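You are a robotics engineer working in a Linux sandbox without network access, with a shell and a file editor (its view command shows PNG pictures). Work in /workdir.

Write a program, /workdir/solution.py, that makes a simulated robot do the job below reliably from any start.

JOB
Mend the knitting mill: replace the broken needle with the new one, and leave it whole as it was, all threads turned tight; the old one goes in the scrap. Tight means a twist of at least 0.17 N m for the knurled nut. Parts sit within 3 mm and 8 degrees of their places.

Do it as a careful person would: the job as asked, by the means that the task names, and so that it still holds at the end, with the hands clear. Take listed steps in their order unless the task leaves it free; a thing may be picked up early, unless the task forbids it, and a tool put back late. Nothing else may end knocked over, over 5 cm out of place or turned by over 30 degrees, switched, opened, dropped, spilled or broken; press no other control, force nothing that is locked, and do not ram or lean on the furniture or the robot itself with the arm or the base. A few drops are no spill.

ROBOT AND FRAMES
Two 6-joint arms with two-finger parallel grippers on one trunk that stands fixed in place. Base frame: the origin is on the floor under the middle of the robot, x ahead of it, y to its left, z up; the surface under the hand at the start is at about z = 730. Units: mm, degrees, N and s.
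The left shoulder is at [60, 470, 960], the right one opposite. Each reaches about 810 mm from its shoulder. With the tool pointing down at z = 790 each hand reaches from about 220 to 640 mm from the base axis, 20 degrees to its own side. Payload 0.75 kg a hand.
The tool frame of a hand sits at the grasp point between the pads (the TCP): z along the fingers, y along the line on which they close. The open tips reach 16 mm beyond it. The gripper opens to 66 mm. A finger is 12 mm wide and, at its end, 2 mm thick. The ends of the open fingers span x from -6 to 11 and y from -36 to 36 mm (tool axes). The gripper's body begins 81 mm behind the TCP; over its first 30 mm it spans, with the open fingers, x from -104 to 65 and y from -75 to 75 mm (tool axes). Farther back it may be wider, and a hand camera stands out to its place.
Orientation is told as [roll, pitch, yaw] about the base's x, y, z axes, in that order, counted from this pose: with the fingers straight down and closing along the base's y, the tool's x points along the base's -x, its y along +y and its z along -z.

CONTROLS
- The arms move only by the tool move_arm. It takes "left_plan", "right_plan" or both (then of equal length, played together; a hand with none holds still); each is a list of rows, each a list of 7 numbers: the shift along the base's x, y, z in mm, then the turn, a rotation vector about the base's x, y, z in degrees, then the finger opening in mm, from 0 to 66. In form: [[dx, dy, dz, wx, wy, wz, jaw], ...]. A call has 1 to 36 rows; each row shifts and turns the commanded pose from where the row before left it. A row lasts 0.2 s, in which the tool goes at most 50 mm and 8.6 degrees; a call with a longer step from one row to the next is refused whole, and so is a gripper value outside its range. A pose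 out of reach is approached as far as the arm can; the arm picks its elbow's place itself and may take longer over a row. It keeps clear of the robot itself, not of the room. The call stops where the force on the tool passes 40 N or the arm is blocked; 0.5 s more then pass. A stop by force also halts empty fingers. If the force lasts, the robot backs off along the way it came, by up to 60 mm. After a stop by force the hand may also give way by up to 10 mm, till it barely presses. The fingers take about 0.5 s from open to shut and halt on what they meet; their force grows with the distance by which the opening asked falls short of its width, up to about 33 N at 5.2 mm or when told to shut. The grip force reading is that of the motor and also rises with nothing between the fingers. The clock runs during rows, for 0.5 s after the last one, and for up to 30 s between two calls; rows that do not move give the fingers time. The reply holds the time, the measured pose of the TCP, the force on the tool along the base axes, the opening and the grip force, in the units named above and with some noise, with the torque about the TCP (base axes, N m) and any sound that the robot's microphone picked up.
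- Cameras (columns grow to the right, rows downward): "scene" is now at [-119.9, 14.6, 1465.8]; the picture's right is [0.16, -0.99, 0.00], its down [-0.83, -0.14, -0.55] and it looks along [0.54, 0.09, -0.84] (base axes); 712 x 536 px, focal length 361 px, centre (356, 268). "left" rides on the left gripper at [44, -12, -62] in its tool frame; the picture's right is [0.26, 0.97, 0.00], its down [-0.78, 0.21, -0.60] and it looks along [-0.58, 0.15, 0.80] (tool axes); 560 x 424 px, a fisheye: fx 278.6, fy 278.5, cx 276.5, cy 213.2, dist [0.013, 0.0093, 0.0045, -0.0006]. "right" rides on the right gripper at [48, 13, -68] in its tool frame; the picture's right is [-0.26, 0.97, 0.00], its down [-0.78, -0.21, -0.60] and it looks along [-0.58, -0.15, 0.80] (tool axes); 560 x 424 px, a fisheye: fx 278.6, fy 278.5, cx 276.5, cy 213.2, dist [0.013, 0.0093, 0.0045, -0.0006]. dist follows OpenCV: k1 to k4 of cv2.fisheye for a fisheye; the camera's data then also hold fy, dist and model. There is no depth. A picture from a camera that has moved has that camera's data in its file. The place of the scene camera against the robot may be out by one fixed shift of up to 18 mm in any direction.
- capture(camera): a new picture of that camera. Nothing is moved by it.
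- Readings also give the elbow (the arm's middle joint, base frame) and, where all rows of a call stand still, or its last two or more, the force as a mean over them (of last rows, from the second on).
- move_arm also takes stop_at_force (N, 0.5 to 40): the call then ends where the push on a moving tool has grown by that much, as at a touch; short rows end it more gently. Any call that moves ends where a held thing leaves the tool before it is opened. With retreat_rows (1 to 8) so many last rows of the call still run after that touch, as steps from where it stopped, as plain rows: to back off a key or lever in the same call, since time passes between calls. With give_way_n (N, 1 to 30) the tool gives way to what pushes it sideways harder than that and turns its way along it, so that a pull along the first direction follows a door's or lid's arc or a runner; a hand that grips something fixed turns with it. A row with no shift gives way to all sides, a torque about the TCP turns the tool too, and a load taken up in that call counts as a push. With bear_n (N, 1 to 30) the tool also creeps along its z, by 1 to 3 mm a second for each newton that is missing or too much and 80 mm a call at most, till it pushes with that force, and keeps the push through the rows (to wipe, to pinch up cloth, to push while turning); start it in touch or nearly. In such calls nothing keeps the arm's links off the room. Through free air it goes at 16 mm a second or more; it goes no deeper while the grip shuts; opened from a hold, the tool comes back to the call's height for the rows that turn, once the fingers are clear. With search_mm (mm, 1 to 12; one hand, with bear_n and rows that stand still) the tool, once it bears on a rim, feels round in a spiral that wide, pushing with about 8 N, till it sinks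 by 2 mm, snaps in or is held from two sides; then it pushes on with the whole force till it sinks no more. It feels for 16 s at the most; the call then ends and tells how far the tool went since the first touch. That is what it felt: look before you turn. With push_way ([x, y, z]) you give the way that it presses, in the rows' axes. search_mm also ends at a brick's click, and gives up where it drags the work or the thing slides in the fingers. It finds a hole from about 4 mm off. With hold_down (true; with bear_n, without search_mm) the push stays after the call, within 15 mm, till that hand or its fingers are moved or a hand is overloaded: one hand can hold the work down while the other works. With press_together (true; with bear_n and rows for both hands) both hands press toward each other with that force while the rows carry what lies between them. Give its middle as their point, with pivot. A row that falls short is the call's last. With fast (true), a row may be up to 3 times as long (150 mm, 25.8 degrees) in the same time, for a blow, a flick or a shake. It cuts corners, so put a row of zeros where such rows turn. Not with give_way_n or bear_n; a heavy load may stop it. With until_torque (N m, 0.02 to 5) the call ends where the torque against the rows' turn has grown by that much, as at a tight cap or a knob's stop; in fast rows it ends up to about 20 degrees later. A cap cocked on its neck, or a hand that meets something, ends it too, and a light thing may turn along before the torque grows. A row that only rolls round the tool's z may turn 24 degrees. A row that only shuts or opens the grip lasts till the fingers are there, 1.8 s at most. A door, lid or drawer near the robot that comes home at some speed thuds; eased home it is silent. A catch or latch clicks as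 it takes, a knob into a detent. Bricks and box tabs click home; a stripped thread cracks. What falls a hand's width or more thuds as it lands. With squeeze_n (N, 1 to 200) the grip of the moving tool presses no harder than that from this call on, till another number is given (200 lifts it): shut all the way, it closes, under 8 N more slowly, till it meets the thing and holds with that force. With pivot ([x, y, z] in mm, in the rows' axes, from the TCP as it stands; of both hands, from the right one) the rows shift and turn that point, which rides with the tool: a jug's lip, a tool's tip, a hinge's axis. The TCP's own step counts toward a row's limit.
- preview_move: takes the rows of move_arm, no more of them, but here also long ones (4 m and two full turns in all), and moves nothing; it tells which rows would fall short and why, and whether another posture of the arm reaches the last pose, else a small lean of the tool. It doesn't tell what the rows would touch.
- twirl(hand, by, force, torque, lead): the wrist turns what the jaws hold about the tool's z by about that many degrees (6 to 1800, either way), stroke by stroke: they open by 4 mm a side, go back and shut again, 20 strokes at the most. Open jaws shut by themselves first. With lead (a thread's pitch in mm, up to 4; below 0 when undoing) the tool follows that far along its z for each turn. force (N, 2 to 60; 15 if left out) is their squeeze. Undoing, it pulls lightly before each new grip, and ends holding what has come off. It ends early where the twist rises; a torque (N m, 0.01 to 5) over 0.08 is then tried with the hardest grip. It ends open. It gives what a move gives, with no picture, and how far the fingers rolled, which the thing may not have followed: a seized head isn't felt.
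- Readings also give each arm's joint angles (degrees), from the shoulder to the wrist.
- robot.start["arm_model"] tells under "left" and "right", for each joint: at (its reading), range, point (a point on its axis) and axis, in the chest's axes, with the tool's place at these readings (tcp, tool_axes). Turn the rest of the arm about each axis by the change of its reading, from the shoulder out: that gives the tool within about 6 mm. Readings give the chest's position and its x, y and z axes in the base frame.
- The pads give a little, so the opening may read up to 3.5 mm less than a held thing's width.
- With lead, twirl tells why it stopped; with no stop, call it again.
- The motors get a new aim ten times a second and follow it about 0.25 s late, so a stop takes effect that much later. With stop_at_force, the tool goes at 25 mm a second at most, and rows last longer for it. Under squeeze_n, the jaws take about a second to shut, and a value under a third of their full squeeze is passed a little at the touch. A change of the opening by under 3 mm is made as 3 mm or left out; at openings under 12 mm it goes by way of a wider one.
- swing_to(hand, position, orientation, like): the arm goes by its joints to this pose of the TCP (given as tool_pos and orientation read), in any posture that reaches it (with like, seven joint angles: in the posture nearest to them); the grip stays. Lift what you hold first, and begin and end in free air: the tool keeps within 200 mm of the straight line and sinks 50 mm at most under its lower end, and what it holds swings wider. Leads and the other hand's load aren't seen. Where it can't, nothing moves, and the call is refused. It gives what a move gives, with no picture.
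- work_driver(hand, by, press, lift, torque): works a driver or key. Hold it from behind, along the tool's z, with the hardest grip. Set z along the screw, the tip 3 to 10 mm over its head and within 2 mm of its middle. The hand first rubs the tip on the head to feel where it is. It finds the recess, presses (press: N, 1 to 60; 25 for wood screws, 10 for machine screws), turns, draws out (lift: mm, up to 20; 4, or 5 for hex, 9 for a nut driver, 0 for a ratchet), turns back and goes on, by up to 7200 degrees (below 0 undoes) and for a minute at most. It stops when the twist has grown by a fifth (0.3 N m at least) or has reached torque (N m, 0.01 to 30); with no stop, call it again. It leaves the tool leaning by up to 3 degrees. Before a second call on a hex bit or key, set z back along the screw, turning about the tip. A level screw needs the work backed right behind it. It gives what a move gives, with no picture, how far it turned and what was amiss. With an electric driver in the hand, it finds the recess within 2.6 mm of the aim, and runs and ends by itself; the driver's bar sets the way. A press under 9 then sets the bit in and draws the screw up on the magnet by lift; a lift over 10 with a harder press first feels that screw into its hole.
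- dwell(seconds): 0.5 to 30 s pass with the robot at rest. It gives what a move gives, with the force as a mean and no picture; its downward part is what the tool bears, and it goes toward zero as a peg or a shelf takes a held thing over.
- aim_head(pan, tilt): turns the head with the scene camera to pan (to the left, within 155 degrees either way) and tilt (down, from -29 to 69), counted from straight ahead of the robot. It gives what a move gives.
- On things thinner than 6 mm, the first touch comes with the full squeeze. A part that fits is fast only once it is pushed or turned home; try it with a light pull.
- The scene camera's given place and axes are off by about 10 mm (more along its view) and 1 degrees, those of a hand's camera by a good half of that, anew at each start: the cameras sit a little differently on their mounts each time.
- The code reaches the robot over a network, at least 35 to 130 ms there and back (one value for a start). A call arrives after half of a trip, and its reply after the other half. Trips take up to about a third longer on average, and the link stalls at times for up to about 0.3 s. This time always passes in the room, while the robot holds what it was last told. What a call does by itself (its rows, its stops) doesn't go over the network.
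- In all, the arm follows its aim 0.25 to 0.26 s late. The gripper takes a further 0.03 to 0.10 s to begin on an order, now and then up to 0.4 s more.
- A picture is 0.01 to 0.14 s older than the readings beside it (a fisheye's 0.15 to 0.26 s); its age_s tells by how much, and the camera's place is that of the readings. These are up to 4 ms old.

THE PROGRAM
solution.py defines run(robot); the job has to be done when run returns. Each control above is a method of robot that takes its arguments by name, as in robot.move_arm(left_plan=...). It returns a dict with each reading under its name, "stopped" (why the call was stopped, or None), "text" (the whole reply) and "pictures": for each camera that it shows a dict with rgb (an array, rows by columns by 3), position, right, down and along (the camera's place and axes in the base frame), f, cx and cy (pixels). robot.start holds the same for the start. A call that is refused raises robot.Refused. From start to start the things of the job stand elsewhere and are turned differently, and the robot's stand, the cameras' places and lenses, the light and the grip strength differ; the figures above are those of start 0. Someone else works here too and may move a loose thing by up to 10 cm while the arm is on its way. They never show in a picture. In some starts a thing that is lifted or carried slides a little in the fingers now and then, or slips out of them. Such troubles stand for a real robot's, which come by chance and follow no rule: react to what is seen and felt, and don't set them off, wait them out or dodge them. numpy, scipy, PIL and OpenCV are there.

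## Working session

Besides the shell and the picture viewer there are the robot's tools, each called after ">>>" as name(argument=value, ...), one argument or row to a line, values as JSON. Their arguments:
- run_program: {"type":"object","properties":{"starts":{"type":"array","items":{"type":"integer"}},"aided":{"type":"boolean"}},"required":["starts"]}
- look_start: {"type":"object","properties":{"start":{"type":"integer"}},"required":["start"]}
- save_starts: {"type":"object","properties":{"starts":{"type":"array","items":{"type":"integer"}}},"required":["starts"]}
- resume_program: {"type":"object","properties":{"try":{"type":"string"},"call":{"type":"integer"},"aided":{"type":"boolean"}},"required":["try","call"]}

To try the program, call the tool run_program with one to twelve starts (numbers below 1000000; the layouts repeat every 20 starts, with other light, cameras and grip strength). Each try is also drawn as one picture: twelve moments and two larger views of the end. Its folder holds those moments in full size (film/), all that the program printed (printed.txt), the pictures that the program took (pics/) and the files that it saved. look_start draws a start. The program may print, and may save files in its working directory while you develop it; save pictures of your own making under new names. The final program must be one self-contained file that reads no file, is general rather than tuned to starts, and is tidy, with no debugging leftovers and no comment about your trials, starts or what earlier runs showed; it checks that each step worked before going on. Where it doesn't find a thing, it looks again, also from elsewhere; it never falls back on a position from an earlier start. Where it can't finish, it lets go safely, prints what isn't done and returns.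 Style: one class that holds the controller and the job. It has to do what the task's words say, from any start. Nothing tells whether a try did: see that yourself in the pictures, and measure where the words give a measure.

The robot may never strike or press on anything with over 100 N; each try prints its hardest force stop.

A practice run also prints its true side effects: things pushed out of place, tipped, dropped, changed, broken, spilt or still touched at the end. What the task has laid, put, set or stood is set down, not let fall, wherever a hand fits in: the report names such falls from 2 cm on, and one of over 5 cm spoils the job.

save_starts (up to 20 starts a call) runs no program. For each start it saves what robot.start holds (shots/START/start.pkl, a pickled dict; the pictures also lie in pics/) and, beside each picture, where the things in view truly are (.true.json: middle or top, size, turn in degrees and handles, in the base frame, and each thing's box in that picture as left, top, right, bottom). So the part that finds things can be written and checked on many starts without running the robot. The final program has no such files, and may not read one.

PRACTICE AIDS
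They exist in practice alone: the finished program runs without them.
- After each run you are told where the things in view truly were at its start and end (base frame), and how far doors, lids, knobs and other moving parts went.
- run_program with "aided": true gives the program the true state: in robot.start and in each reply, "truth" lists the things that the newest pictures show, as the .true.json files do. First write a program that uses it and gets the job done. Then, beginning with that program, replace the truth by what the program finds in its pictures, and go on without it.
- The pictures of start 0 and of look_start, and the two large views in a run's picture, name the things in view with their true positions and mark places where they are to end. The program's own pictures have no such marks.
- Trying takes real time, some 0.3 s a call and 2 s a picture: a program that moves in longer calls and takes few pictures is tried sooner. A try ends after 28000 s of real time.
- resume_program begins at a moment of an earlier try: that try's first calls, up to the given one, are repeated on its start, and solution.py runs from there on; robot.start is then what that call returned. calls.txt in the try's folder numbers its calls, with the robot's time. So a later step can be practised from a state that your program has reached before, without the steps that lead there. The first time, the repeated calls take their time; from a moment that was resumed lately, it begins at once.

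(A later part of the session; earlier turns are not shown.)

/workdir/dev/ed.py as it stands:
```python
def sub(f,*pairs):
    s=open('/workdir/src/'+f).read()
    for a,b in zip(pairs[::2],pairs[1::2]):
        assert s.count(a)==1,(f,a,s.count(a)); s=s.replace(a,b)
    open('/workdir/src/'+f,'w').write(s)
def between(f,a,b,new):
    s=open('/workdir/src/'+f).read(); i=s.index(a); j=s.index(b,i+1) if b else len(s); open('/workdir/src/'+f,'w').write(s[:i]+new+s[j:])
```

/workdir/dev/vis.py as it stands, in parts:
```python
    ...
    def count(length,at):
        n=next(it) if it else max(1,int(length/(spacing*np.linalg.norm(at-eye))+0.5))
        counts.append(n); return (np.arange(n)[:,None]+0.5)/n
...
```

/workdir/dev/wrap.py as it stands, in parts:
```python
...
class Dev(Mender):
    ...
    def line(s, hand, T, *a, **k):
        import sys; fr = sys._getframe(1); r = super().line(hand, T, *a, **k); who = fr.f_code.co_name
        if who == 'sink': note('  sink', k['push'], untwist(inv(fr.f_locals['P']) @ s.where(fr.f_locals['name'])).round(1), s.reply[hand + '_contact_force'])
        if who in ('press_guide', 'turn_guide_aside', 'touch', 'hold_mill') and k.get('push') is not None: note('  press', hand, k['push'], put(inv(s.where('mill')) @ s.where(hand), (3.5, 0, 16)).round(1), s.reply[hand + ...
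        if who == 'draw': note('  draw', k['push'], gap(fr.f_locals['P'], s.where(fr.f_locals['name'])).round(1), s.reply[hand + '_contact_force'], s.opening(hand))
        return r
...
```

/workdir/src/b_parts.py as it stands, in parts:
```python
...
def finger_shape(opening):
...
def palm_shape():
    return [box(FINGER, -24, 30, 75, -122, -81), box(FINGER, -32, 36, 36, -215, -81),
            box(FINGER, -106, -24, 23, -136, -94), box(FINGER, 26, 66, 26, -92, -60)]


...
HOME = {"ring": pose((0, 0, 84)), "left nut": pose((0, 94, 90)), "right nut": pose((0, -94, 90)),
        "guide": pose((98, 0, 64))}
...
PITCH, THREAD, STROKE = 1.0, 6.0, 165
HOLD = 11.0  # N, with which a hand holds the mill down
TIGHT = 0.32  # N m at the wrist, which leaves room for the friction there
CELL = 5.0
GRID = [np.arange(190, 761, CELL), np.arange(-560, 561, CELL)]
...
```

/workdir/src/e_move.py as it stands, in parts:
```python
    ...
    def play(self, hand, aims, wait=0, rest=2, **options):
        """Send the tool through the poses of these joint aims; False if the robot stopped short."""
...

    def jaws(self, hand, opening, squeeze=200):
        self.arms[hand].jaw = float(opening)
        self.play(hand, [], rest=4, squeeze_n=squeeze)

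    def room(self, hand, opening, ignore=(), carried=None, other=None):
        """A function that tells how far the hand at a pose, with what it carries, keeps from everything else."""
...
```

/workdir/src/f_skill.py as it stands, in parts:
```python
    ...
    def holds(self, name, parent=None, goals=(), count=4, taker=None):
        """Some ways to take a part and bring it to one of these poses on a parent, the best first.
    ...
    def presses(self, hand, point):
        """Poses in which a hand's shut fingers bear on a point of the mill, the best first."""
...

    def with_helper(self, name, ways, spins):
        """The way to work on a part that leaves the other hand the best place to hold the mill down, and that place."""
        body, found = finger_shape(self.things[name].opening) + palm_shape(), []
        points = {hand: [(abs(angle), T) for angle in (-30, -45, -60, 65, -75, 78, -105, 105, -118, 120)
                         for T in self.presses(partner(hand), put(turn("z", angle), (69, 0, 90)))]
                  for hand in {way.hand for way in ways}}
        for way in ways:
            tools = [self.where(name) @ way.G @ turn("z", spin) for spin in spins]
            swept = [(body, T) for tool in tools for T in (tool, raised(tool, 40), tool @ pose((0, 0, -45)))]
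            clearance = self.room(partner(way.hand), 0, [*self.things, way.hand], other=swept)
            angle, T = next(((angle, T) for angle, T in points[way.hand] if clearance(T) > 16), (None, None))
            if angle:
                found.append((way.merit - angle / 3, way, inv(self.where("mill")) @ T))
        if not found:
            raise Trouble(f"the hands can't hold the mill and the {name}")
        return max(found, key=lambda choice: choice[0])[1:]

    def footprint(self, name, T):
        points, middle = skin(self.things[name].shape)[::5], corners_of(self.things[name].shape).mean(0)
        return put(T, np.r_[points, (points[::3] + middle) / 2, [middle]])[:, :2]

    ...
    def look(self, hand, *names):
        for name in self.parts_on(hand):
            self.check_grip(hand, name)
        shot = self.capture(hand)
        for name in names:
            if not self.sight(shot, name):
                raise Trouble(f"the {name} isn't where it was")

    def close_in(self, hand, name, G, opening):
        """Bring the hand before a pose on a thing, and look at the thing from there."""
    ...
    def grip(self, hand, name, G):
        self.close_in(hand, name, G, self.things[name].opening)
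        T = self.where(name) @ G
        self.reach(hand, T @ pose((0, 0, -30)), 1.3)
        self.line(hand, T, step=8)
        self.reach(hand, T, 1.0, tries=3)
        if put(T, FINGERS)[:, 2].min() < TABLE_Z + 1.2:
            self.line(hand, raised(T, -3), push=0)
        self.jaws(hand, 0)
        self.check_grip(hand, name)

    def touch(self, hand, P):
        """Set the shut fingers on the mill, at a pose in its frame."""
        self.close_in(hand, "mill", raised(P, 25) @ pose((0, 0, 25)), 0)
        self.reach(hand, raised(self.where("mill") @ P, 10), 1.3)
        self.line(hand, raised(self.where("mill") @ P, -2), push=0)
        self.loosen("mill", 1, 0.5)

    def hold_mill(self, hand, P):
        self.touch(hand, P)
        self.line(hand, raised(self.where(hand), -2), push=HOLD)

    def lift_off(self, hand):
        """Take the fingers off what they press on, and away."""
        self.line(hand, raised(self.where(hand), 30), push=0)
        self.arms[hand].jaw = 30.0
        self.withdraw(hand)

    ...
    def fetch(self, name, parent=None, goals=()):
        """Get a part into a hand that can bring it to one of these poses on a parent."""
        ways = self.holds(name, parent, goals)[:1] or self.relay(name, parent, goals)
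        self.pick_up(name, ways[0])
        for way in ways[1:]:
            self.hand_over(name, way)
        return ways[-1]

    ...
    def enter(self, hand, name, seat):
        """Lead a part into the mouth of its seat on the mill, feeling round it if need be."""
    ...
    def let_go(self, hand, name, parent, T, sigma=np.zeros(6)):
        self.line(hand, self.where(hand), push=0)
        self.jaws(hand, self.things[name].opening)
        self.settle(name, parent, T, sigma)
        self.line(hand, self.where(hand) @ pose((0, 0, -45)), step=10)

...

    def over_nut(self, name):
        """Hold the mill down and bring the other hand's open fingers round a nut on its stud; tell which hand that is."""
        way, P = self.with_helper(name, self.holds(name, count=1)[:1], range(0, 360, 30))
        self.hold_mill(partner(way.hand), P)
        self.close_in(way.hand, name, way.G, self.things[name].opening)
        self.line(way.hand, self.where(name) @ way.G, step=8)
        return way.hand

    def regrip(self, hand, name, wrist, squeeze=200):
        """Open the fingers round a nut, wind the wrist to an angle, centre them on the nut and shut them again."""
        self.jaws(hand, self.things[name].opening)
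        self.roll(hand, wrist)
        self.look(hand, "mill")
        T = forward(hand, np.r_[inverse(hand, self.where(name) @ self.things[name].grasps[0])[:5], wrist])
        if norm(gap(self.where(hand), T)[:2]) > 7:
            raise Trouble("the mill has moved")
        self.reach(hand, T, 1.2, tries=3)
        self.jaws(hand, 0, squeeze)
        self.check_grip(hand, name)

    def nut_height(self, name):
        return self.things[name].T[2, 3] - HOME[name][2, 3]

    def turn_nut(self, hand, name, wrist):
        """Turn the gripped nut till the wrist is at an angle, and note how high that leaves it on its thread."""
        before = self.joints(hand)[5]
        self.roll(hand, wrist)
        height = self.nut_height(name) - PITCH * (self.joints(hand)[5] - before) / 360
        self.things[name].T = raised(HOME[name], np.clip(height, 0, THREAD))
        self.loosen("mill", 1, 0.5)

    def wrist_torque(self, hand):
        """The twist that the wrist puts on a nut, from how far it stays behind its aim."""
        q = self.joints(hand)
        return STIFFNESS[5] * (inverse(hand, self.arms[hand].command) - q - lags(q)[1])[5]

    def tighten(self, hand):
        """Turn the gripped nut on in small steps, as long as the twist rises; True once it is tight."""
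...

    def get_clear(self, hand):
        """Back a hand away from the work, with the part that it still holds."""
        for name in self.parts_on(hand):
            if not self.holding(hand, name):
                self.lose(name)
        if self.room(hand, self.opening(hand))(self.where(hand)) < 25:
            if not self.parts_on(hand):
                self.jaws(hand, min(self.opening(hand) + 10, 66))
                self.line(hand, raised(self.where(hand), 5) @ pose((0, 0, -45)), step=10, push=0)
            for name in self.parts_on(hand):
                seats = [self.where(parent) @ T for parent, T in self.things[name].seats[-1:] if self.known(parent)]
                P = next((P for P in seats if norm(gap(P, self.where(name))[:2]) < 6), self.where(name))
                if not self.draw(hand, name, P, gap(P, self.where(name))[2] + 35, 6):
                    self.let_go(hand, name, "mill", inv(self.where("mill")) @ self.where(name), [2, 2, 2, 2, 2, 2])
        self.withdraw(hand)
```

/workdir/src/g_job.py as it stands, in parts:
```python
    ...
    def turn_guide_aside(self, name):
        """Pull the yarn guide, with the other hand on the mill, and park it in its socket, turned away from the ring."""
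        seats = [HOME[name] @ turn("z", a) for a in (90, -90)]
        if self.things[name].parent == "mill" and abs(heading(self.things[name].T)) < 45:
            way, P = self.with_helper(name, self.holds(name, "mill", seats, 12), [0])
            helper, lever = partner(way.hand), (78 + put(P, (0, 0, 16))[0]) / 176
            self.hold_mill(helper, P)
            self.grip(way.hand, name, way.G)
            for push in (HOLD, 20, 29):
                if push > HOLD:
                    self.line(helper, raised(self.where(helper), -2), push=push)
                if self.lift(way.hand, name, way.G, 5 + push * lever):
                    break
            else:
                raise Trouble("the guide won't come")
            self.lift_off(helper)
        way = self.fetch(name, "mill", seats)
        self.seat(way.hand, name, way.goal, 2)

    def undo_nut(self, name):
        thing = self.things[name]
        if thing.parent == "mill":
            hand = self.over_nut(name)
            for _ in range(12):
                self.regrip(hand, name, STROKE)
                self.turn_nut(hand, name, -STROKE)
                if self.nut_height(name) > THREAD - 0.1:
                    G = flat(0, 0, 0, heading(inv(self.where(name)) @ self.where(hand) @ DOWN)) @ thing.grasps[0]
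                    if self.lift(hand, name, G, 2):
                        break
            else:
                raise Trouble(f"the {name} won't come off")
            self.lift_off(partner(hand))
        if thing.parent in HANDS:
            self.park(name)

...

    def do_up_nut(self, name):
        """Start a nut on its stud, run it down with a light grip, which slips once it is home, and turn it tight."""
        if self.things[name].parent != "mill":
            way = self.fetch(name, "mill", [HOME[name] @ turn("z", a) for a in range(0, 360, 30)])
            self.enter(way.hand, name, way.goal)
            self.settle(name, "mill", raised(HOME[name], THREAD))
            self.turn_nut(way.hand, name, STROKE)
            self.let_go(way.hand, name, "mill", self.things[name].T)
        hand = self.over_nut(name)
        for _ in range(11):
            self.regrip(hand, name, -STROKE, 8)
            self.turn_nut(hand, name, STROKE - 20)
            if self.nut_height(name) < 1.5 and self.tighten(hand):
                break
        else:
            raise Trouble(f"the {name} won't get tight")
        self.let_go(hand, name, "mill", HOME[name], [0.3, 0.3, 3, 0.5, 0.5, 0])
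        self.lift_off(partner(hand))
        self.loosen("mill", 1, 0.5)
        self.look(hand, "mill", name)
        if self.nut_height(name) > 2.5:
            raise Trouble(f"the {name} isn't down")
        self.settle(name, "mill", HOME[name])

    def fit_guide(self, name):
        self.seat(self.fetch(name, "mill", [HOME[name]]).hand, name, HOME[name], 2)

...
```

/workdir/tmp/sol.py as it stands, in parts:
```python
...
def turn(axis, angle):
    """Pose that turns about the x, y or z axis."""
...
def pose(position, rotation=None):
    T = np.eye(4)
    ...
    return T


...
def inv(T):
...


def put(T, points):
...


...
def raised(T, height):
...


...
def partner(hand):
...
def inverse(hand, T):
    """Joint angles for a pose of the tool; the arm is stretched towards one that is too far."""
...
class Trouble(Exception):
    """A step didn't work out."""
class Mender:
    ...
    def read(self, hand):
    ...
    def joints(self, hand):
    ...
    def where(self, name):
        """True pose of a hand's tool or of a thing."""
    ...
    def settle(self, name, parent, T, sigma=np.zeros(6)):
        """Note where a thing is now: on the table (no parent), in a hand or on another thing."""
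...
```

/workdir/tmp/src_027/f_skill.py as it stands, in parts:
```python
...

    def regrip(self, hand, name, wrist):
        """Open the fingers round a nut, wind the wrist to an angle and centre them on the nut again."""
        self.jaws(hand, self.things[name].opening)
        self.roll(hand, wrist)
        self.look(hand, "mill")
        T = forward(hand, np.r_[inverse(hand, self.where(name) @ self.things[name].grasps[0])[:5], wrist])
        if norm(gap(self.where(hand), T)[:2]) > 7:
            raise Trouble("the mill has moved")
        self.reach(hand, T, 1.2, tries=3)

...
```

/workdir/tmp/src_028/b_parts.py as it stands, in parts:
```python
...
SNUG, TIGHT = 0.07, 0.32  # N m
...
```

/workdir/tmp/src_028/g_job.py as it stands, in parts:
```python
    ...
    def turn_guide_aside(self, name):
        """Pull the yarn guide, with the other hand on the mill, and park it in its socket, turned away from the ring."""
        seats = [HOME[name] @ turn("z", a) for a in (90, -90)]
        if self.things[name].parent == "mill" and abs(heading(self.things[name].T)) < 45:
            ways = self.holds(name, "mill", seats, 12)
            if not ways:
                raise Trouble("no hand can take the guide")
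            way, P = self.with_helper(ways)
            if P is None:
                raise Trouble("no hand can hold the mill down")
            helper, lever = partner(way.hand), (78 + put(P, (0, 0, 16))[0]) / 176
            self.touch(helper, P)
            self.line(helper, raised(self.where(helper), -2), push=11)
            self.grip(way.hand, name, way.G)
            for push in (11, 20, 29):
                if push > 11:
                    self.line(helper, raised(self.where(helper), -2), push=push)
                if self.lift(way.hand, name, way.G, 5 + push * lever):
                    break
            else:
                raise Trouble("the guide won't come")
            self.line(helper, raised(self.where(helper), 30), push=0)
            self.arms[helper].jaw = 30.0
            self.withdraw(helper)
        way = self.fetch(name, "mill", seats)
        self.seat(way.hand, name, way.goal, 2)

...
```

```bash
cd /workdir && for s in 2 5 19 0; do echo "== $s"; sed -n '/start/,$p' runs/029_start$s/notes.txt | tail -40 | cut -c1-260; done; cat dev/wrap.py
```

```text
== 2
 28   64   start right [ -0.2  94.4 113.5  -0.1   0.2  21.6] F [1.8, 1.3, -3.5] o 21.4 32.8 e [ 0.02 -2.52 -0.71  0.08 -0.04  0.14]
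 38  104   steps 2.7:0.18/0.09 4.1:0.15/0.10 5.9:0.16/0.06 6.8:0.38/0.15 8.5:0.32/0.13 10.1:0.34/0.10 11.4:0.35/0.13 12.5:0.38/0.20 14.0:0.33/0.20 15.3:0.29/0.22
 38  104   end right [  1.1  93.4 114.9  -0.1   0.2   7.8] F [1.0, -2.5, -2.6] o 21.4 32.9 e [ 0.15 -2.4  -0.63  0.19 -0.01  1.47]
 41  111 pic 10 right mill True 0.86 0.75 [ 0.6  0.2  0.1 -0.  -0.  -0.4]
 42  115     true knitting mill [287.0, -86.0, 780.0] -40.0 0 [730.0, 829.0]
 42  115     true knurled nut [213.0, -28.0, 830.0] -50.0 0 [820.0, 841.0]
 43  118   ! move_arm ['t: 79.8', "right hand out of reach, approached as far as the arm can: row 2 (row 2: the arm would meet the robot's body; short by 14.0 mm and 2.0 degrees)"]
 43  118   push right [ -0.8  95.2 114.5  -0.   -0.1  23.5] F [2.7, 10.3, 23.0] o 21.7 33.2 e [0. 0. 0. 0. 0. 0.]
 53  157   steps 0.6:0.22/0.19 1.2:0.25/0.35 1.5:0.24/0.56 1.7:0.15/0.79 2.6:0.23/0.89 4.4:0.24/0.84 4.6:0.24/1.07 4.8:0.18/1.30 4.9:0.17/1.54 5.0:0.16/1.79
 53  157   end right [ -1.2  95.2 114.2   0.1  -0.1  18.8] F [1.6, 4.3, 21.1] o 21.7 33.2 e [ 0.04  0.03 -0.13 -0.16  0.11 10.44]
 57  177 pic 11 right mill True 0.81 0.71 [-0.3  0.1 -0.1 -0.   0.   0. ]
 57  177 Traceback (most recent call last):
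  File "solution.py", line 1720, in run
    try: script(m)
         ~~~~~~^^^
  File "solution.py", line 1738, in script
    m.regrip(hand,name,0); m.true('mill','nut'); steps(hand,10,-1.0)
    ~~~~~~~~^^^^^^^^^^^^^
  File "solution.py", line 1294, in regrip
    raise Trouble("the mill has moved")
<run_path>.Trouble: the mill has moved

== 5
 29   64   start left [ -0.1  94.3 112.4  -0.   -0.1 -49.3] F [9.3, -16.0, 0.4] o 21.5 33.1 e [ 0.17 -2.32 -0.24 -0.14  0.09  0.29]
 39  103   steps 2.9:0.18/0.12 4.3:0.17/0.15 5.7:0.13/0.18 7.5:0.18/0.12 8.7:0.20/0.18 10.4:0.28/0.16 11.9:0.30/0.15 13.2:0.28/0.20 14.6:0.34/0.23 16.3:0.37/0.20
 39  103   end left [  0.7  94.7 112.8  -0.5   0.1 -63.1] F [5.4, -8.4, 0.9] o 21.5 32.5 e [ 0.01 -2.45  0.05  0.05 -0.27  1.33]
 42  108 pic 10 left mill True 0.83 0.77 [-0.2  0.6 -0.2  0.   0.  -0.6]
 44  113     true knitting mill [310.0, -34.0, 780.0] -98.0 0 [730.0, 829.0]
 44  113     true knurled nut [320.0, 60.0, 830.0] -111.0 0 [820.0, 841.0]
 45  119   push left [  0.3  99.6 112.4   0.6   0.2 -49.1] F [5.3, -2.9, 34.5] o 21.7 32.9 e [-0.52  3.04  1.32 -0.34 -0.37  0.05]
 55  161   steps 3.3:0.31/0.10 4.3:0.40/0.19 5.7:0.34/0.20 7.7:0.26/0.11 9.2:0.40/0.11 10.5:0.42/0.16 11.7:0.45/0.21 13.1:0.54/0.23 14.5:0.50/0.24 15.8:0.51/0.26
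 55  161   end left [  0.4 104.6 107.5   1.1   0.7 -62.4] F [0.4, 9.7, 26.7] o 21.3 32.9 e [-0.86  2.7   0.88 -0.51 -0.47  1.69]
 59  172 pic 11 left mill True 0.8 0.71 [ 0.  -0.2  0.2 -0.  -0.  -0.3]
 59  172 Traceback (most recent call last):
  File "solution.py", line 1720, in run
    try: script(m)
         ~~~~~~^^^
  File "solution.py", line 1738, in script
    m.regrip(hand,name,0); m.true('mill','nut'); steps(hand,10,-1.0)
    ~~~~~~~~^^^^^^^^^^^^^
  File "solution.py", line 1294, in regrip
    raise Trouble("the mill has moved")
<run_path>.Trouble: the mill has moved

== 19
 29   64   start left [  0.1  94.1 113.6  -0.    0.1 -10.1] F [13.8, -12.2, 0.3] o 21.4 33.1 e [ 0.08 -2.39  0.14  0.15 -0.08 -0.16]
 39  105   steps 0.5:0.21/0.16 2.4:0.17/0.10 4.0:0.18/0.09 5.5:0.14/0.09 6.6:0.23/0.16 8.6:0.23/0.09 10.0:0.23/0.12 10.9:0.31/0.23 12.7:0.26/0.18 14.5:0.28/0.14
 39  105   end left [ -0.5  94.3 113.8  -0.6   0.2 -23.9] F [6.8, -6.9, 0.2] o 21.2 33.6 e [ 0.04 -2.18 -0.21  0.21  0.18  1.02]
 42  109 pic 10 left mill True 0.87 0.78 [-0.1  0.1 -0.1  0.   0.   0.1]
 44  114     true knitting mill [392.0, 88.0, 779.0] -118.0 0 [730.0, 829.0]
 44  114     true knurled nut [433.0, 173.0, 830.0] -127.0 0 [820.0, 841.0]
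 45  119   push left [ -0.3  97.9 112.    0.5  -0.1 -10.3] F [14.6, -6.4, 31.0] o 21.8 33.1 e [-0.41  2.96  1.57 -0.41  0.31 -0.01]
 55  162   steps 0.8:0.25/0.14 2.2:0.42/0.17 3.5:0.45/0.20 4.9:0.31/0.22 6.8:0.30/0.15 8.2:0.27/0.17 9.4:0.31/0.23 11.3:0.29/0.17 12.9:0.27/0.15 14.1:0.41/0.20
 55  162   end left [ -2.4 103.6 108.5   0.7   0.6 -23.7] F [-2.6, 8.3, 25.4] o 21.4 32.9 e [-0.94  2.99  0.77 -0.67  0.77  1.34]
 59  176 pic 11 left mill True 0.86 0.83 [ 0.2  0.  -0.1  0.  -0.   0.2]
 59  176 Traceback (most recent call last):
  File "solution.py", line 1720, in run
    try: script(m)
         ~~~~~~^^^
  File "solution.py", line 1738, in script
    m.regrip(hand,name,0); m.true('mill','nut'); steps(hand,10,-1.0)
    ~~~~~~~~^^^^^^^^^^^^^
  File "solution.py", line 1294, in regrip
    raise Trouble("the mill has moved")
<run_path>.Trouble: the mill has moved

== 0
 29   67   start left [ -0.2  94.1 112.    0.3   0.1 -49.9] F [12.2, -14.1, 0.3] o 21.5 32.6 e [ 0.13 -2.71  0.26 -0.26  0.1   0.46]
 39  109   steps 1.7:0.14/0.20 3.5:0.20/0.14 4.6:0.16/0.21 6.5:0.22/0.15 7.9:0.24/0.16 9.4:0.23/0.17 10.8:0.29/0.18 11.7:0.43/0.28 13.8:0.35/0.18 14.9:0.30/0.24
 39  109   end left [ -0.4  95.4 112.2   0.2   0.3 -63.6] F [9.9, -12.9, -1.0] o 21.5 32.6 e [-0.02 -2.41 -0.23 -0.06  0.49  1.6 ]
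 42  114 pic 10 left mill True 0.81 0.76 [-0.6  1.1  0.1 -0.   0.  -0.1]
 44  120     true knitting mill [318.0, 19.0, 779.0] -95.0 0 [730.0, 829.0]
 44  120     true knurled nut [322.0, 113.0, 830.0] -108.0 0 [820.0, 841.0]
 45  125   push left [ -1.1 102.4 109.3   0.3   0.4 -49.6] F [-2.5, 8.1, 30.6] o 21.8 33.1 e [-0.48  2.76  0.82 -0.22  0.09  0.13]
 55  170   steps 2.6:0.10/0.08 3.9:0.19/0.12 4.9:0.30/0.20 6.2:0.25/0.23 7.8:0.20/0.20 9.2:0.25/0.22 10.6:0.24/0.23 12.1:0.31/0.22 13.3:0.37/0.27 14.7:0.36/0.29
 55  170   end left [ -0.7 106.3 106.1   1.    1.1 -62.8] F [-0.8, 8.6, 26.1] o 21.5 32.4 e [-0.74  2.55  0.45 -0.5   0.11  1.85]
 59  182 pic 11 left mill True 0.82 0.74 [-0.5 -0.8  0.  -0.   0.  -0.3]
 59  182 Traceback (most recent call last):
  File "solution.py", line 1720, in run
    try: script(m)
         ~~~~~~^^^
  File "solution.py", line 1738, in script
    m.regrip(hand,name,0); m.true('mill','nut'); steps(hand,10,-1.0)
    ~~~~~~~~^^^^^^^^^^^^^
  File "solution.py", line 1294, in regrip
    raise Trouble("the mill has moved")
<run_path>.Trouble: the mill has moved



import pickle as _pk, time as _tm, traceback as _tb, copy as _cp
np.set_printoptions(precision=2, suppress=True, linewidth=200)
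class Proxy:
    def __init__(s, robot):
        s.r, s.start, s.Refused, s.n, s.calls = robot, robot.start, robot.Refused, 0, []
        s.truth = robot.start.get('truth')
    def __getattr__(s, name):
        def call(**kw):
            r = getattr(s.r, name)(**kw); s.n += 1
            if r.get('truth'): s.truth = r['truth']
            s.calls.append((s.n, name, kw, {k: v for k, v in r.items() if k != 'pictures'}))
            if r.get('stopped') or any(w in r.get('text', '') for w in ('sound', 'click', 'thud', 'heard', 'out of reach')):
                note('  !', name, [l for l in r['text'].split('\n') if not l.startswith(('left_', 'right_', 'chest', 'head', 'left joints', 'right joints'))])
            return r
        return call
_RESUME = []; _SKIP = []; _LOG = []; _T0 = _tm.time(); _P = [None]
def note(*a):
    _LOG.append('%3d %4.0f ' % (_P[0].n if _P[0] else 0, _tm.time() - _T0) + ' '.join(str(x) for x in a))
class Dev(Mender):
    def __init__(s, robot):
        _P[0] = Proxy(robot); s.shots = []; s.marks = []; s.moves = []
        if _RESUME:
            import base64, zlib
            s.robot = _P[0]; s.robot.n = _RESUME[0]; s.things = make_things(); s.latest = None
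            s.restore(_pk.loads(zlib.decompress(base64.b64decode(_RESUME[1]))))
        else: super().__init__(_P[0])
    def state(s):
        d = {k: v for k, v in s.__dict__.items() if k not in ('robot', 'shots', 'marks', 'moves', 'latest')}
        d['reply'] = {k: v for k, v in s.reply.items() if k not in ('pictures', 'arm_model')}
        d['things'] = {n: Record(parent=t.parent, T=t.T, seats=t.seats, last=t.last) for n, t in s.things.items()}
        return _cp.deepcopy(d)
    def restore(s, d):
        d = _cp.deepcopy(d)
        for n, t in d.pop('things').items(): s.things[n].__dict__.update(t.__dict__)
        s.__dict__.update(d)
        if 'sheet' not in d: s.sheet = np.full(len(GRID[1]) - 1, 600.0); s.table = np.pad(s.table, ((0, 20), (0, 0))) if s.table is not None else None
        if s.slot is not None: s.things['mill'].shape = mill_shape(round(heading(s.slot) / 30) % 12)
    def mark(s, tag):
        s.marks.append((tag, s.robot.n, s.state())); note('== mark', tag, 't', s.reply['t'])
    def develop(s, camera, picture):
        p = dict(picture); p['rgb'] = cv2.imencode('.png', picture['rgb'])[1]
        s.shots.append(dict(camera=camera, picture=p, before=s.state(), n=s.robot.n, truth=s.robot.truth, fits=[]))
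        shot = super().develop(camera, picture); shot.index = len(s.shots) - 1
        return shot
    def measure(s, shot, name, *a, **k):
        f = super().measure(shot, name, *a, **k); s.lastfit = (round(f.share, 2), round(float(f.score), 2))
        s.shots[shot.index]['fits'].append((name, f.T, f.share)); return f
    def sight(s, shot, name, *a, **k):
        T0 = s.seen_from(shot, name); r = super().sight(shot, name, *a, **k)
        note("pic", shot.index, shot.camera, name, bool(r), *s.lastfit, untwist(inv(T0) @ s.seen_from(shot, name)).round(1)); s.shots[shot.index]['after'] = s.state(); return r
    def spot(s, shot, name, *a, **k):
        r = super().spot(shot, name, *a, **k)
        note('pic', shot.index, shot.camera, 'spot', name, r, untwist(s.where(name)).round(0) if r else ''); s.shots[shot.index]['after'] = s.state(); return r
    def follow(s, hand, path, *a, **k):
        q0 = s.joints(hand); sag = s.arms[hand].lags.copy(); r = super().follow(hand, path, *a, **k)
        s.moves.append(dict(n=s.robot.n, hand=hand, q0=q0, want=path[-1] - s.arms[hand].offset, q=s.joints(hand), cmd=inverse(hand, s.arms[hand].command), sag=sag, way=s.arms[hand].way.copy(), rows=len(path), a=a, k=k))
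        return r
    def line(s, hand, T, *a, **k):
        import sys; fr = sys._getframe(1); r = super().line(hand, T, *a, **k); who = fr.f_code.co_name
        if who == 'sink': note('  sink', k['push'], untwist(inv(fr.f_locals['P']) @ s.where(fr.f_locals['name'])).round(1), s.reply[hand + '_contact_force'])
        if who in ('press_guide', 'turn_guide_aside', 'touch', 'hold_mill') and k.get('push') is not None: note('  press', hand, k['push'], put(inv(s.where('mill')) @ s.where(hand), (3.5, 0, 16)).round(1), s.reply[hand + '_contact_force'])
        if who == 'draw': note('  draw', k['push'], gap(fr.f_locals['P'], s.where(fr.f_locals['name'])).round(1), s.reply[hand + '_contact_force'], s.opening(hand))
        return r
    def sink(s, hand, name, P, *a, **k):
        note('sink', name, a, untwist(inv(P) @ s.where(name)).round(1)); return super().sink(hand, name, P, *a, **k)
    def grip(s, hand, name, G):
        note('grip', hand, name, untwist(G @ DOWN).round(0), inverse(hand, s.where(name) @ G).round(0)); return super().grip(hand, name, G)
    def reach(s, hand, T, tol, point=np.eye(4), **k):
        import sys; who = sys._getframe(1).f_code.co_name; n = s.robot.n; a = gap(T @ point, s.where(hand) @ point).round(1); r = super().reach(hand, T, tol, point, **k)
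        if who == 'rise' or not r: note('  reach', who, r, s.robot.n - n, a[:3], gap(T @ point, s.where(hand) @ point).round(1))
        return r
    def hand_over(s, name, way):
        note('hand_over', name, way.hand, untwist(way.meeting).round(0)); s.mark('hand_over'); return super().hand_over(name, way)
    def show(s, hand, tag='', T=None):
        r = s.reply
        note(tag, hand, untwist(inv(s.where('mill')) @ s.where(hand) @ DOWN).round(1) if T is None else gap(T, s.where(hand)).round(1), 'F', r[hand + '_contact_force'], 'o', r[hand + '_opening'], r[hand + '_finger_force'], 'e', inverse(hand, s.arms[hand].command) - s.joints(hand))
    def true(s, *names):
        for t in s.robot.truth or []:
            if any(n in t['name'] for n in names): note('    true', t['name'], t['centre'], t['yaw'], t['tilt'], t['foot_top_z'])
    def attempt(s, step, name):
        if _SKIP and (step.__name__ + ' ' + name) in _SKIP: return True
        def wrapped(n):
            try: step(n)
            except Exception as e:
                note('TROUBLE', repr(e), [f.name for f in _tb.extract_tb(e.__traceback__)][1:]); s.mark('trouble'); raise
        wrapped.__name__ = step.__name__
        r = super().attempt(wrapped, name); s.mark(step.__name__ + ' ' + name); s.save(); return r
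    def recover(s, name):
        try: super().recover(name)
        except Exception as e:
            note('RECOVER TROUBLE', repr(e), [f.name for f in _tb.extract_tb(e.__traceback__)][1:]); raise
        s.mark('recovered')
    def roll(s, hand, angle, **k):
        r = super().roll(hand, angle, **k)
        if s.arms[hand].jaw == 0: note('  roll', round(angle, 1), 'q', s.joints(hand)[5].round(1), 'torque', round(s.wrist_torque(hand), 2), s.reply[hand + '_moment'], s.opening(hand), s.reply[hand + '_finger_force'], 'at', (inv(s.where('mill')) @ s.where(hand))[:3, 3].round(1))
        return r
    def save(s):
        _pk.dump(dict(shots=s.shots, marks=s.marks, moves=s.moves, calls=s.robot.calls, end=s.state(), skip=list(_SKIP)), open('log.pkl', 'wb'))
        open('notes.txt', 'w').write('\n'.join(_LOG) + '\n')
def run(robot):
    m = Dev(robot)
    try: script(m)
    except Exception: note(_tb.format_exc()); print(_tb.format_exc()[-500:])
    finally: m.save()
```

```bash
cd /workdir && for s in 1 2 5 8; do echo "== $s"; grep -n "mark\|TROUBLE" runs/028_start$s/notes.txt | cut -c1-170 | head -24; done; echo; grep -n "roll" runs/028_start2/notes.txt | cut -c1-150 | head -60
```

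```text
== 1
14: 20   37 == mark survey old needle t 43.4
39: 55  185 == mark turn_guide_aside guide t 103.1
62:117  393 == mark undo_nut left nut t 223.2
85:177  592 == mark undo_nut right nut t 343.0
98:201  649 == mark take_ring_off ring t 384.8
111:226  698 == mark scrap_needle old needle t 425.6
135:261  783 == mark fit_needle new needle t 483.9
154:291  840 == mark fit_ring ring t 529.1
157:293  843 TROUBLE Trouble("the left nut isn't where it was") ['do_up_nut', 'fetch', 'pick_up', 'grip', 'grip', 'close_in', 'look']
158:293  843 == mark trouble t 533.6
164:299  853 == mark recovered t 543.4
165:299  853 TROUBLE Trouble('no hand can carry the left nut') ['do_up_nut', 'fetch']
166:299  853 == mark trouble t 543.4
172:305  863 == mark recovered t 553.5
173:305  863 TROUBLE Trouble('no hand can carry the left nut') ['do_up_nut', 'fetch']
174:305  863 == mark trouble t 553.5
180:311  873 == mark recovered t 563.5
181:311  873 TROUBLE Trouble('no hand can carry the left nut') ['do_up_nut', 'fetch']
182:311  873 == mark trouble t 563.5
188:317  884 == mark recovered t 573.5
189:317  884 TROUBLE Trouble('no hand can carry the left nut') ['do_up_nut', 'fetch']
190:317  884 == mark trouble t 573.5
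191:317  884 == mark do_up_nut left nut t 573.5
== 2
14: 20   39 == mark survey old needle t 44.9
45: 56  186 == mark turn_guide_aside guide t 102.4
68:114  382 == mark undo_nut left nut t 213.7
91:175  589 == mark undo_nut right nut t 336.6
100:189  625 TROUBLE Trouble("the ring isn't where it was") ['take_ring_off', 'park', 'look']
101:189  625 == mark trouble t 364.1
109:195  636 == mark recovered t 372.7
115:204  652 == mark take_ring_off ring t 385.5
124:218  691 TROUBLE Trouble("the old needle isn't where it was") ['scrap_needle', 'look']
125:218  691 == mark trouble t 417.0
134:225  709 == mark recovered t 429.1
141:235  732 == mark scrap_needle old needle t 446.0
151:250  766 TROUBLE Trouble("the new needle isn't where it was") ['fit_needle', 'seat', 'enter', 'look']
152:250  766 == mark trouble t 477.4
160:256  781 == mark recovered t 488.7
174:269  812 == mark fit_needle new needle t 509.0
180:278  827 TROUBLE Trouble('the right arm was stopped on its way') ['fit_ring', 'seat', 'enter', 'travel']
181:278  827 == mark trouble t 526.3
188:287  843 == mark recovered t 542.2
204:307  874 == mark fit_ring ring t 570.3
245:390 1119 == mark do_up_nut left nut t 726.2
258:412 1164 TROUBLE Trouble("the mill isn't where it was") ['do_up_nut', 'regrip', 'look']
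259:412 1164 == mark trouble t 765.1
265:419 1178 == mark recovered t 784.2
== 5
14: 20   37 == mark survey old needle t 43.5
37: 54  172 == mark turn_guide_aside guide t 101.5
60:117  373 TROUBLE Trouble("the left nut isn't where it was") ['undo_nut', 'park', 'look']
61:117  373 == mark trouble t 228.2
67:123  386 == mark recovered t 240.1
68:123  386 == mark undo_nut left nut t 240.1
91:183  589 == mark undo_nut right nut t 359.6
99:195  619 TROUBLE Trouble('the right hand has no clear way') ['take_ring_off', 'park', 'travel']
100:195  619 == mark trouble t 378.8
108:201  631 == mark recovered t 389.1
114:210  647 == mark take_ring_off ring t 402.0
127:231  697 == mark scrap_needle old needle t 440.3
149:262  771 == mark fit_needle new needle t 492.1
165:287  817 == mark fit_ring ring t 531.0
196:354 1045 TROUBLE Trouble('the mill has moved') ['do_up_nut', 'regrip']
197:354 1045 == mark trouble t 674.8
203:361 1062 == mark recovered t 692.2
206:367 1069 TROUBLE Trouble("the mill isn't where it was") ['do_up_nut', 'regrip', 'look']
207:367 1069 == mark trouble t 701.9
213:373 1080 == mark recovered t 717.7
216:379 1088 TROUBLE Trouble("the mill isn't where it was") ['do_up_nut', 'regrip', 'look']
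217:379 1088 == mark trouble t 727.2
223:385 1099 == mark recovered t 743.2
226:391 1108 TROUBLE Trouble("the mill isn't where it was") ['do_up_nut', 'regrip', 'look']
== 8
14: 20   36 == mark survey old needle t 44.9
20: 27   88 TROUBLE Trouble("the mill isn't where it was") ['turn_guide_aside', 'grip', 'grip', 'close_in', 'look']
21: 27   88 == mark trouble t 64.4
27: 36  159 == mark recovered t 91.8
33: 44  219 TROUBLE Trouble("the mill isn't where it was") ['turn_guide_aside', 'grip', 'grip', 'close_in', 'look']
34: 44  219 == mark trouble t 116.8
40: 53  300 == mark recovered t 144.4
46: 62  359 TROUBLE Trouble("the mill isn't where it was") ['turn_guide_aside', 'grip', 'grip', 'close_in', 'look']
47: 62  359 == mark trouble t 169.7
53: 71  444 == mark recovered t 196.4
59: 79  510 TROUBLE Trouble("the mill isn't where it was") ['turn_guide_aside', 'grip', 'grip', 'close_in', 'look']
60: 79  510 == mark trouble t 221.4
66: 88  596 == mark recovered t 249.1
72: 96  657 TROUBLE Trouble("the mill isn't where it was") ['turn_guide_aside', 'grip', 'grip', 'close_in', 'look']
73: 96  657 == mark trouble t 274.1
74: 96  657 == mark turn_guide_aside guide t 274.1

48: 65  214   roll -165 q -164.8 torque -0.07 [0.18, -0.15, -0.08] 21.4 32.9 at [  0.2  94.3 116.2]
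50: 72  240   roll -165 q -164.5 torque -0.13 [0.28, -0.15, -0.02] 21.4 32.9 at [ -1.4  93.1 116.4]
52: 78  266   roll -165 q -164.5 torque -0.12 [0.36, 0.08, -0.05] 21.4 32.7 at [ -0.6  93.7 115.8]
54: 84  289   roll -165 q -164.4 torque -0.13 [-0.28, -0.26, -0.04] 21.1 33.5 at [ -0.7  93.7 118.6]
56: 90  313   roll -165 q -165.0 torque -0.04 [0.39, 0.18, -0.03] 21.1 32.5 at [  0.7  94.2 120.2]
58: 97  336   roll -165 q -164.5 torque -0.11 [-0.1, -0.34, -0.07] 21.1 32.9 at [  1.1  94.2 119. ]
60:102  358   roll -165 q -164.7 torque -0.07 [0.39, 0.04, -0.06] 21.4 32.6 at [  0.3  93.3 119.9]
71:125  418   roll -165 q -164.6 torque -0.1 [-0.14, 0.08, -0.1] 21.4 33.1 at [ -1.3 -94.5 114.1]
73:132  445   roll -165 q -164.4 torque -0.13 [-0.05, 0.16, -0.13] 21.4 33.0 at [  0.8 -94.6 116.1]
75:138  470   roll -165 q -164.9 torque -0.04 [-0.42, -0.05, -0.02] 21.4 33.3 at [ -0.2 -94.2 116. ]
77:144  493   roll -165 q -164.6 torque -0.1 [-0.58, 0.09, -0.04] 21.4 33.4 at [  1.  -94.4 118.8]
79:150  518   roll -165 q -164.5 torque -0.12 [-0.2, 0.0, -0.14] 21.4 33.4 at [ -0.4 -94.3 118.4]
81:157  543   roll -165 q -164.5 torque -0.11 [0.1, 0.07, -0.06] 21.4 32.7 at [ -0.4 -94.2 119.2]
83:163  567   roll -165 q -164.6 torque -0.12 [-0.27, 0.2, -0.1] 21.4 33.5 at [  0.3 -94.3 119.4]
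217:327  915   roll 165 q 164.4 torque 0.06 [0.57, 0.08, 0.03] 21.4 32.6 at [ -0.4  93.6 119.5]
219:333  934   roll 165 q 164.2 torque 0.1 [-0.04, 0.06, 0.06] 22.0 8.6 at [ -1.5  92.8 119.7]
221:340  957   roll 165 q 164.1 torque 0.1 [0.26, 0.05, 0.11] 22.3 7.3 at [  1.5  96.8 114.5]
223:347  980   roll 165 q 164.8 torque 0.02 [0.51, 0.02, 0.0] 22.3 8.2 at [ -0.5  94.1 115.7]
225:355 1006   roll 165 q 164.4 torque 0.06 [0.28, -0.13, -0.01] 22.6 5.5 at [ -0.3  93.8 112.7]
227:361 1030   roll 165 q 164.6 torque 0.04 [0.35, -0.06, -0.01] 22.3 7.7 at [  2.6  95.5 115.7]
229:367 1054   roll 165 q 164.3 torque 0.1 [-0.06, 0.03, 0.11] 22.3 4.8 at [  0.5  95.7 114.3]
231:375 1069   roll 2.1 q 1.2 torque 0.13 [-0.22, -0.31, 0.2] 21.7 33.8 at [ -2.1  91.  115.8]
232:376 1073   roll 3.5 q 2.2 torque 0.2 [-0.23, -0.46, 0.22] 21.7 33.1 at [ -2.2  91.1 115.8]
233:377 1076   roll 4.5 q 3.1 torque 0.23 [-0.23, -0.4, 0.22] 21.7 33.3 at [ -2.2  91.1 115.8]
234:378 1080   roll 5.4 q 3.9 torque 0.22 [-0.15, -0.46, 0.26] 21.7 33.3 at [ -2.2  91.1 115.8]
235:379 1083   roll 6.3 q 4.8 torque 0.22 [-0.24, -0.38, 0.29] 21.7 33.0 at [ -2.2  91.1 115.8]
236:380 1087   roll 7.1 q 6.0 torque 0.17 [-0.25, 0.0, 0.23] 21.7 33.2 at [ -0.9  90.2 116.4]
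237:381 1090   roll 8.3 q 6.7 torque 0.25 [-0.27, 0.24, 0.33] 21.7 32.8 at [ -0.5  89.9 116.4]
238:382 1094   roll 9.0 q 7.4 torque 0.26 [-0.22, 0.28, 0.31] 21.7 33.0 at [ -0.3  89.9 116.4]
239:383 1098   roll 9.7 q 8.0 torque 0.26 [-0.25, 0.24, 0.34] 21.7 33.4 at [ -0.   89.7 116.4]
240:384 1102   roll 10.3 q 9.0 torque 0.21 [-0.26, 0.11, 0.28] 21.7 32.6 at [  0.6  89.6 116.7]
241:385 1105   roll 11.3 q 9.5 torque 0.28 [-0.26, 0.21, 0.31] 21.7 33.0 at [  1.   89.3 116.7]
242:386 1109   roll 11.8 q 10.3 torque 0.23 [0.45, 0.21, 0.25] 21.7 32.5 at [  0.5  89.4 116.7]
256:409 1158   roll 165 q 164.5 torque 0.04 [0.19, -0.27, 0.03] 21.7 32.8 at [ -1.7 -94.4 117.5]
```

```bash
cd /workdir && cp -r src tmp/src_029 && python - <<'E'
import sys; sys.path.insert(0,'dev')
from ed import *
between('src/f_skill.py','    def over_nut(self, name):','    def regrip(', '''    def over_nut(self, name):
        """Bring a hand's open fingers round a nut on its stud; tell which hand that is."""
        for way in self.holds(name, count=1):
            self.close_in(way.hand, name, way.G, self.things[name].opening)
            self.line(way.hand, self.where(name) @ way.G, step=8)
            return way.hand
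        raise Trouble(f"no hand can turn the {name}")

''')
sub('src/f_skill.py','def regrip(self, hand, name, wrist, squeeze=200):','def regrip(self, hand, name, wrist):','self.jaws(hand, 0, squeeze)','self.jaws(hand, 0)')
between('src/f_skill.py','    def wrist_torque(','    def get_clear(', '''    def tighten(self, hand, name):
        """Turn the gripped nut on for a stroke, in ever smaller steps as it comes home; True once it is tight.

        A twist that stays firm without rising counts too: it is as much as the fingers and the mill's feet can bear.
        """
        twists = [0.0] * 8
        while self.joints(hand)[5] < STROKE - 5:
            step = 2 if twists[-1] > SNUG else max(12, 360 * (self.nut_height(name) - 0.7) / PITCH)
            self.turn_nut(hand, name, min(inverse(hand, self.arms[hand].command)[5] + step, STROKE))
            twists.append(self.reply[hand + "_moment"][2])
            if np.median(twists[-3:]) > TIGHT or np.mean(twists[-8:]) > FIRM:
                return True
        return False

''')
print(open('src/f_skill.py').read().count('def get_clear'))
between('src/f_skill.py','    def with_helper(','    def footprint(', '''    def with_helper(self, name, ways):
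        """The way to take a part that leaves the other hand the best place to hold the mill down, and that place."""
        body, found = finger_shape(self.things[name].opening) + palm_shape(), []
        points = {hand: [(abs(angle), T) for angle in (-30, -45, -60, 65, -75, 78, -105, 105, -118, 120)
                         for T in self.presses(partner(hand), put(turn("z", angle), (69, 0, 90)))]
                  for hand in {way.hand for way in ways}}
        for way in ways:
            tool = self.where(name) @ way.G
            swept = [(body, T) for T in (tool, raised(tool, 40), tool @ pose((0, 0, -45)))]
            clearance = self.room(partner(way.hand), 0, [*self.things, way.hand], other=swept)
            angle, T = next(((angle, T) for angle, T in points[way.hand] if clearance(T) > 16), (None, None))
            if angle:
                found.append((way.merit - angle / 3, way, inv(self.where("mill")) @ T))
        if not found:
            raise Trouble(f"the hands can't hold the mill and the {name}")
        return max(found, key=lambda choice: choice[0])[1:]

''')
between('src/f_skill.py','    def hold_mill(','    def lift_off(','')
sub('src/e_move.py','''    def jaws(self, hand, opening, squeeze=200):
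        self.arms[hand].jaw = float(opening)
        self.play(hand, [], rest=4, squeeze_n=squeeze)''','''    def jaws(self, hand, opening):
        self.arms[hand].jaw = float(opening)
        self.play(hand, [], rest=4)''')
sub('src/b_parts.py','''HOLD = 11.0  # N, with which a hand holds the mill down
TIGHT = 0.32  # N m at the wrist, which leaves room for the friction there
''','''SNUG, FIRM, TIGHT = 0.17, 0.25, 0.36  # N m as read, which is up to 0.1 more than a nut gets
''')
sub('src/g_job.py','''self.holds(name, "mill", seats, 12), [0])''','''self.holds(name, "mill", seats, 12))''',
'''            self.hold_mill(helper, P)
            self.grip(way.hand, name, way.G)
            for push in (HOLD, 20, 29):
                if push > HOLD:
                    self.line(helper, raised(self.where(helper), -2), push=push)
''','''            self.touch(helper, P)
            self.grip(way.hand, name, way.G)
            for push in (11, 20, 29):
                self.line(helper, raised(self.where(helper), -2), push=push)
''','''                raise Trouble(f"the {name} won't come off")
            self.lift_off(partner(hand))
''','''                raise Trouble(f"the {name} won't come off")
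''')
between('src/g_job.py','    def do_up_nut(','    def fit_guide(','''    def do_up_nut(self, name):
        """Start a nut on its stud, run it down and turn it tight."""
        if self.things[name].parent == "mill":
            self.settle(name, "mill", raised(HOME[name], np.clip(self.nut_height(name) - 1, 0, THREAD)))
            hand = self.over_nut(name)
        else:
            way = self.fetch(name, "mill", [HOME[name] @ turn("z", a) for a in range(0, 360, 30)])
            hand = way.hand
            self.enter(hand, name, way.goal)
            self.settle(name, "mill", raised(HOME[name], THREAD))
            self.turn_nut(hand, name, STROKE)
        for _ in range(10):
            self.regrip(hand, name, -STROKE)
            if self.tighten(hand, name):
                break
        else:
            raise Trouble(f"the {name} won't get tight")
        self.let_go(hand, name, "mill", HOME[name], [0.3, 0.3, 3, 0.5, 0.5, 0])
        self.look(hand, "mill", name)
        if self.nut_height(name) > 2.5:
            raise Trouble(f"the {name} isn't down")
        self.settle(name, "mill", HOME[name])

''')
sub('dev/wrap.py',"'torque', round(s.wrist_torque(hand), 2), ","")
E
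cat dev/ed.py; git -C /workdir status 2>/dev/null | head -1; diff tmp/src_028/g_job.py src/g_job.py | sed -n 1,80p; cat dev/mock.py
```

```text
def sub(f,*pairs):
    s=open('/workdir/src/'+f).read()
    for a,b in zip(pairs[::2],pairs[1::2]):
        assert s.count(a)==1,(f,a,s.count(a)); s=s.replace(a,b)
    open('/workdir/src/'+f,'w').write(s)
def between(f,a,b,new):
    s=open('/workdir/src/'+f).read(); i=s.index(a); j=s.index(b,i+1) if b else len(s); open('/workdir/src/'+f,'w').write(s[:i]+new+s[j:])
13,14c13
<         known = self.known(name)
<         headings = list(heading(self.where(name)) + np.arange(-60, 61, 30)) if known and name == "mill" else ()
---
>         headings = list(heading(self.where(name)) + np.arange(-60, 61, 30)) if self.known(name) and name == "mill" else ()
16c15
<             if known and self.sight(self.overview(pan), name) or self.spot(self.overview(pan), name, headings):
---
>             if self.known(name) and self.sight(self.overview(pan), name) or self.spot(self.overview(pan), name, headings):
75d73
<             thing.T = None
86c84
<                 self.doubt("thing", name, [3, 3, 3, 5, 5, 5])
---
>                 self.loosen(name, 8, 5)
99,100c97,98
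<             self.settle(part, "mill", T, np.zeros(6))
<         self.settle("new needle", "stand", IN_STAND, np.zeros(6))
---
>             self.settle(part, "mill", T)
>         self.settle("new needle", "stand", IN_STAND)
118c116
<         self.settle(name, "mill", self.slot, np.zeros(6))
---
>         self.settle(name, "mill", self.slot)
124,129c122
<             ways = self.holds(name, "mill", seats, 12)
<             if not ways:
<                 raise Trouble("no hand can take the guide")
<             way, P = self.with_helper(ways)
<             if P is None:
<                 raise Trouble("no hand can hold the mill down")
---
>             way, P = self.with_helper(name, self.holds(name, "mill", seats, 12), [0])
131,132c124
<             self.touch(helper, P)
<             self.line(helper, raised(self.where(helper), -2), push=11)
---
>             self.hold_mill(helper, P)
134,135c126,127
<             for push in (11, 20, 29):
<                 if push > 11:
---
>             for push in (HOLD, 20, 29):
>                 if push > HOLD:
141,143c133
<             self.line(helper, raised(self.where(helper), 30), push=0)
<             self.arms[helper].jaw = 30.0
<             self.withdraw(helper)
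---
>             self.lift_off(helper)
159a150
>             self.lift_off(partner(hand))
180c171
<         self.let_go(hand, name, "tray", way.goal, np.zeros(6))
---
>         self.let_go(hand, name, "tray", way.goal)
203,206c194,195
<         """Run a nut down with a light grip, which slips once it is home, and then turn it tight."""
<         if self.things[name].parent == "mill":
<             hand = self.over_nut(name)
<         else:
---
>         """Start a nut on its stud, run it down with a light grip, which slips once it is home, and turn it tight."""
>         if self.things[name].parent != "mill":
208,212c197,202
<             hand = way.hand
<             self.enter(hand, name, way.goal)
<             self.settle(name, "mill", raised(HOME[name], THREAD), np.zeros(6))
<             self.turn_nut(hand, name, STROKE)
<         for _ in range(10):
---
>             self.enter(way.hand, name, way.goal)
>             self.settle(name, "mill", raised(HOME[name], THREAD))
>             self.turn_nut(way.hand, name, STROKE)
>             self.let_go(way.hand, name, "mill", self.things[name].T)
>         hand = self.over_nut(name)
>         for _ in range(11):
214,220c204,205
<             self.turn_nut(hand, name, STROKE)
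import sys; sys.path.insert(0,'dev')
from tools import *
import tools, sol
class Fake:
    class Refused(Exception): pass
    def __init__(s):
        s.start=_ST=tools._ST; s.r={k:v for k,v in _ST.items() if k!='pictures'}; s.n=0
        s.cmd={h:pose(s.r[h+'_tool_pos'],Rotation.from_euler('xyz',s.r[h+'_orientation'],degrees=True).as_matrix())@DOWN for h in HANDS}; s.way={h:np.zeros(6) for h in HANDS}; s.q={h:inverse(h,s.cmd[h]) for h in HANDS}
    def out(s,h=None):
        s.r=dict(s.r); s.r['t']+=1; s.r['stopped']=None; s.r['text']=''; s.n+=1
        if h:
            a=inverse(h,s.cmd[h]); L=lags(a); s.q[h]=np.clip(s.q[h],a-L[1],a-L[0]); T=forward(h,s.q[h])
            s.r[h+'_tool_pos']=T[:3,3]; s.r[h+'_orientation']=Rotation.from_matrix((T@DOWN)[:3,:3]).as_euler('xyz',degrees=True)
        return s.r
    def move_arm(s,**k):
        h='left' if 'left_plan' in k else 'right'; rows=np.array(k[h+'_plan']); assert 1<=len(rows)<=36
        for r in rows:
            assert norm(r[:3])<=50 and norm(r[3:6])<=24 and 0<=r[6]<=66; s.cmd[h]=moved(s.cmd[h],r[:6]); s.out(h); s.n-=1
        r=s.out(h); r[h+'_opening']=rows[-1][6]; return r
    def swing_to(s,hand,position,orientation,like):
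        s.cmd[hand]=pose(position,Rotation.from_euler('xyz',orientation,degrees=True).as_matrix())@DOWN; return s.out(hand)
    def aim_head(s,pan,tilt): r=s.out(); r['head pan, tilt']=[pan,tilt]; return r
    def dwell(s,seconds): return s.out()
    def capture(s,camera): s.n+=1; return dict(pictures={camera:tools._ST['pictures'][camera]})
def mock(L,fail=()):
    truth=layout2(L); fail=list(fail)
    class M(Dev):
        def develop(s,camera,picture): return Record(camera=camera,lens=picture,given=s.given(picture),rgb=np.float32(picture['rgb']),likeness=None,maps={})
        def sight(s,shot,name):
            if fail and fail[0][0]==name and s.robot.n>=fail[0][1]: fail.pop(0); return False
            return True
        def measure(s,*a): return Record(share=1)
        def spot(s,shot,name,headings=()):
            if name in ('mill','tray','stand'): s.settle(name,None,truth.things[name].T,np.ones(6))
            else: s.settle(name,None,flat(*s.things[name].last[:2],730,s.rng.uniform(0,360) if len(s.things[name].rests)>1 else 0)@s.things[name].rests[s.rng.integers(len(s.things[name].rests))],np.ones(6))
            return True
        def orange_slots(s,shot): return np.eye(12)[5]
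        def map_table(s): s.table=truth.table
        def in_tray(s,shot): return True
        def holding(s,hand,name):
            if fail and fail[0][0]=='drop '+name and s.robot.n>=fail[0][1] and s.things[name].parent==hand:
                fail[0]=('gone',0); s.things[name].seats=[]; return False
            if fail and fail[0][0]=='gone': fail.pop(0); s.things[name].seats=[]; return False
            return True
        def wrist_torque(s,hand): return 0.4
        def save(s): pass
    m=M(Fake()); tools._LOG.clear(); t0=time.time(); m.work(); print('layout',L,'calls',m.robot.n,'cpu',round(time.time()-t0)); return m
if __name__=='__main__':
    for a in sys.argv[1:]:
        a=eval(a); a=a if isinstance(a,tuple) else (a,)
        mock(a[0],a[1:]); print('\n'.join(l[:200] for l in tools._LOG if 'TROUBLE' in l))Traceback (most recent call last):
  File "<stdin>", line 3, in <module>
  File "/workdir/dev/ed.py", line 7, in between
    s=open('/workdir/src/'+f).read(); i=s.index(a); j=s.index(b,i+1) if b else len(s); open('/workdir/src/'+f,'w').write(s[:i]+new+s[j:])
      ~~~~^^^^^^^^^^^^^^^^^^^
FileNotFoundError: [Errno 2] No such file or directory: '/workdir/src/src/f_skill.py'
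```

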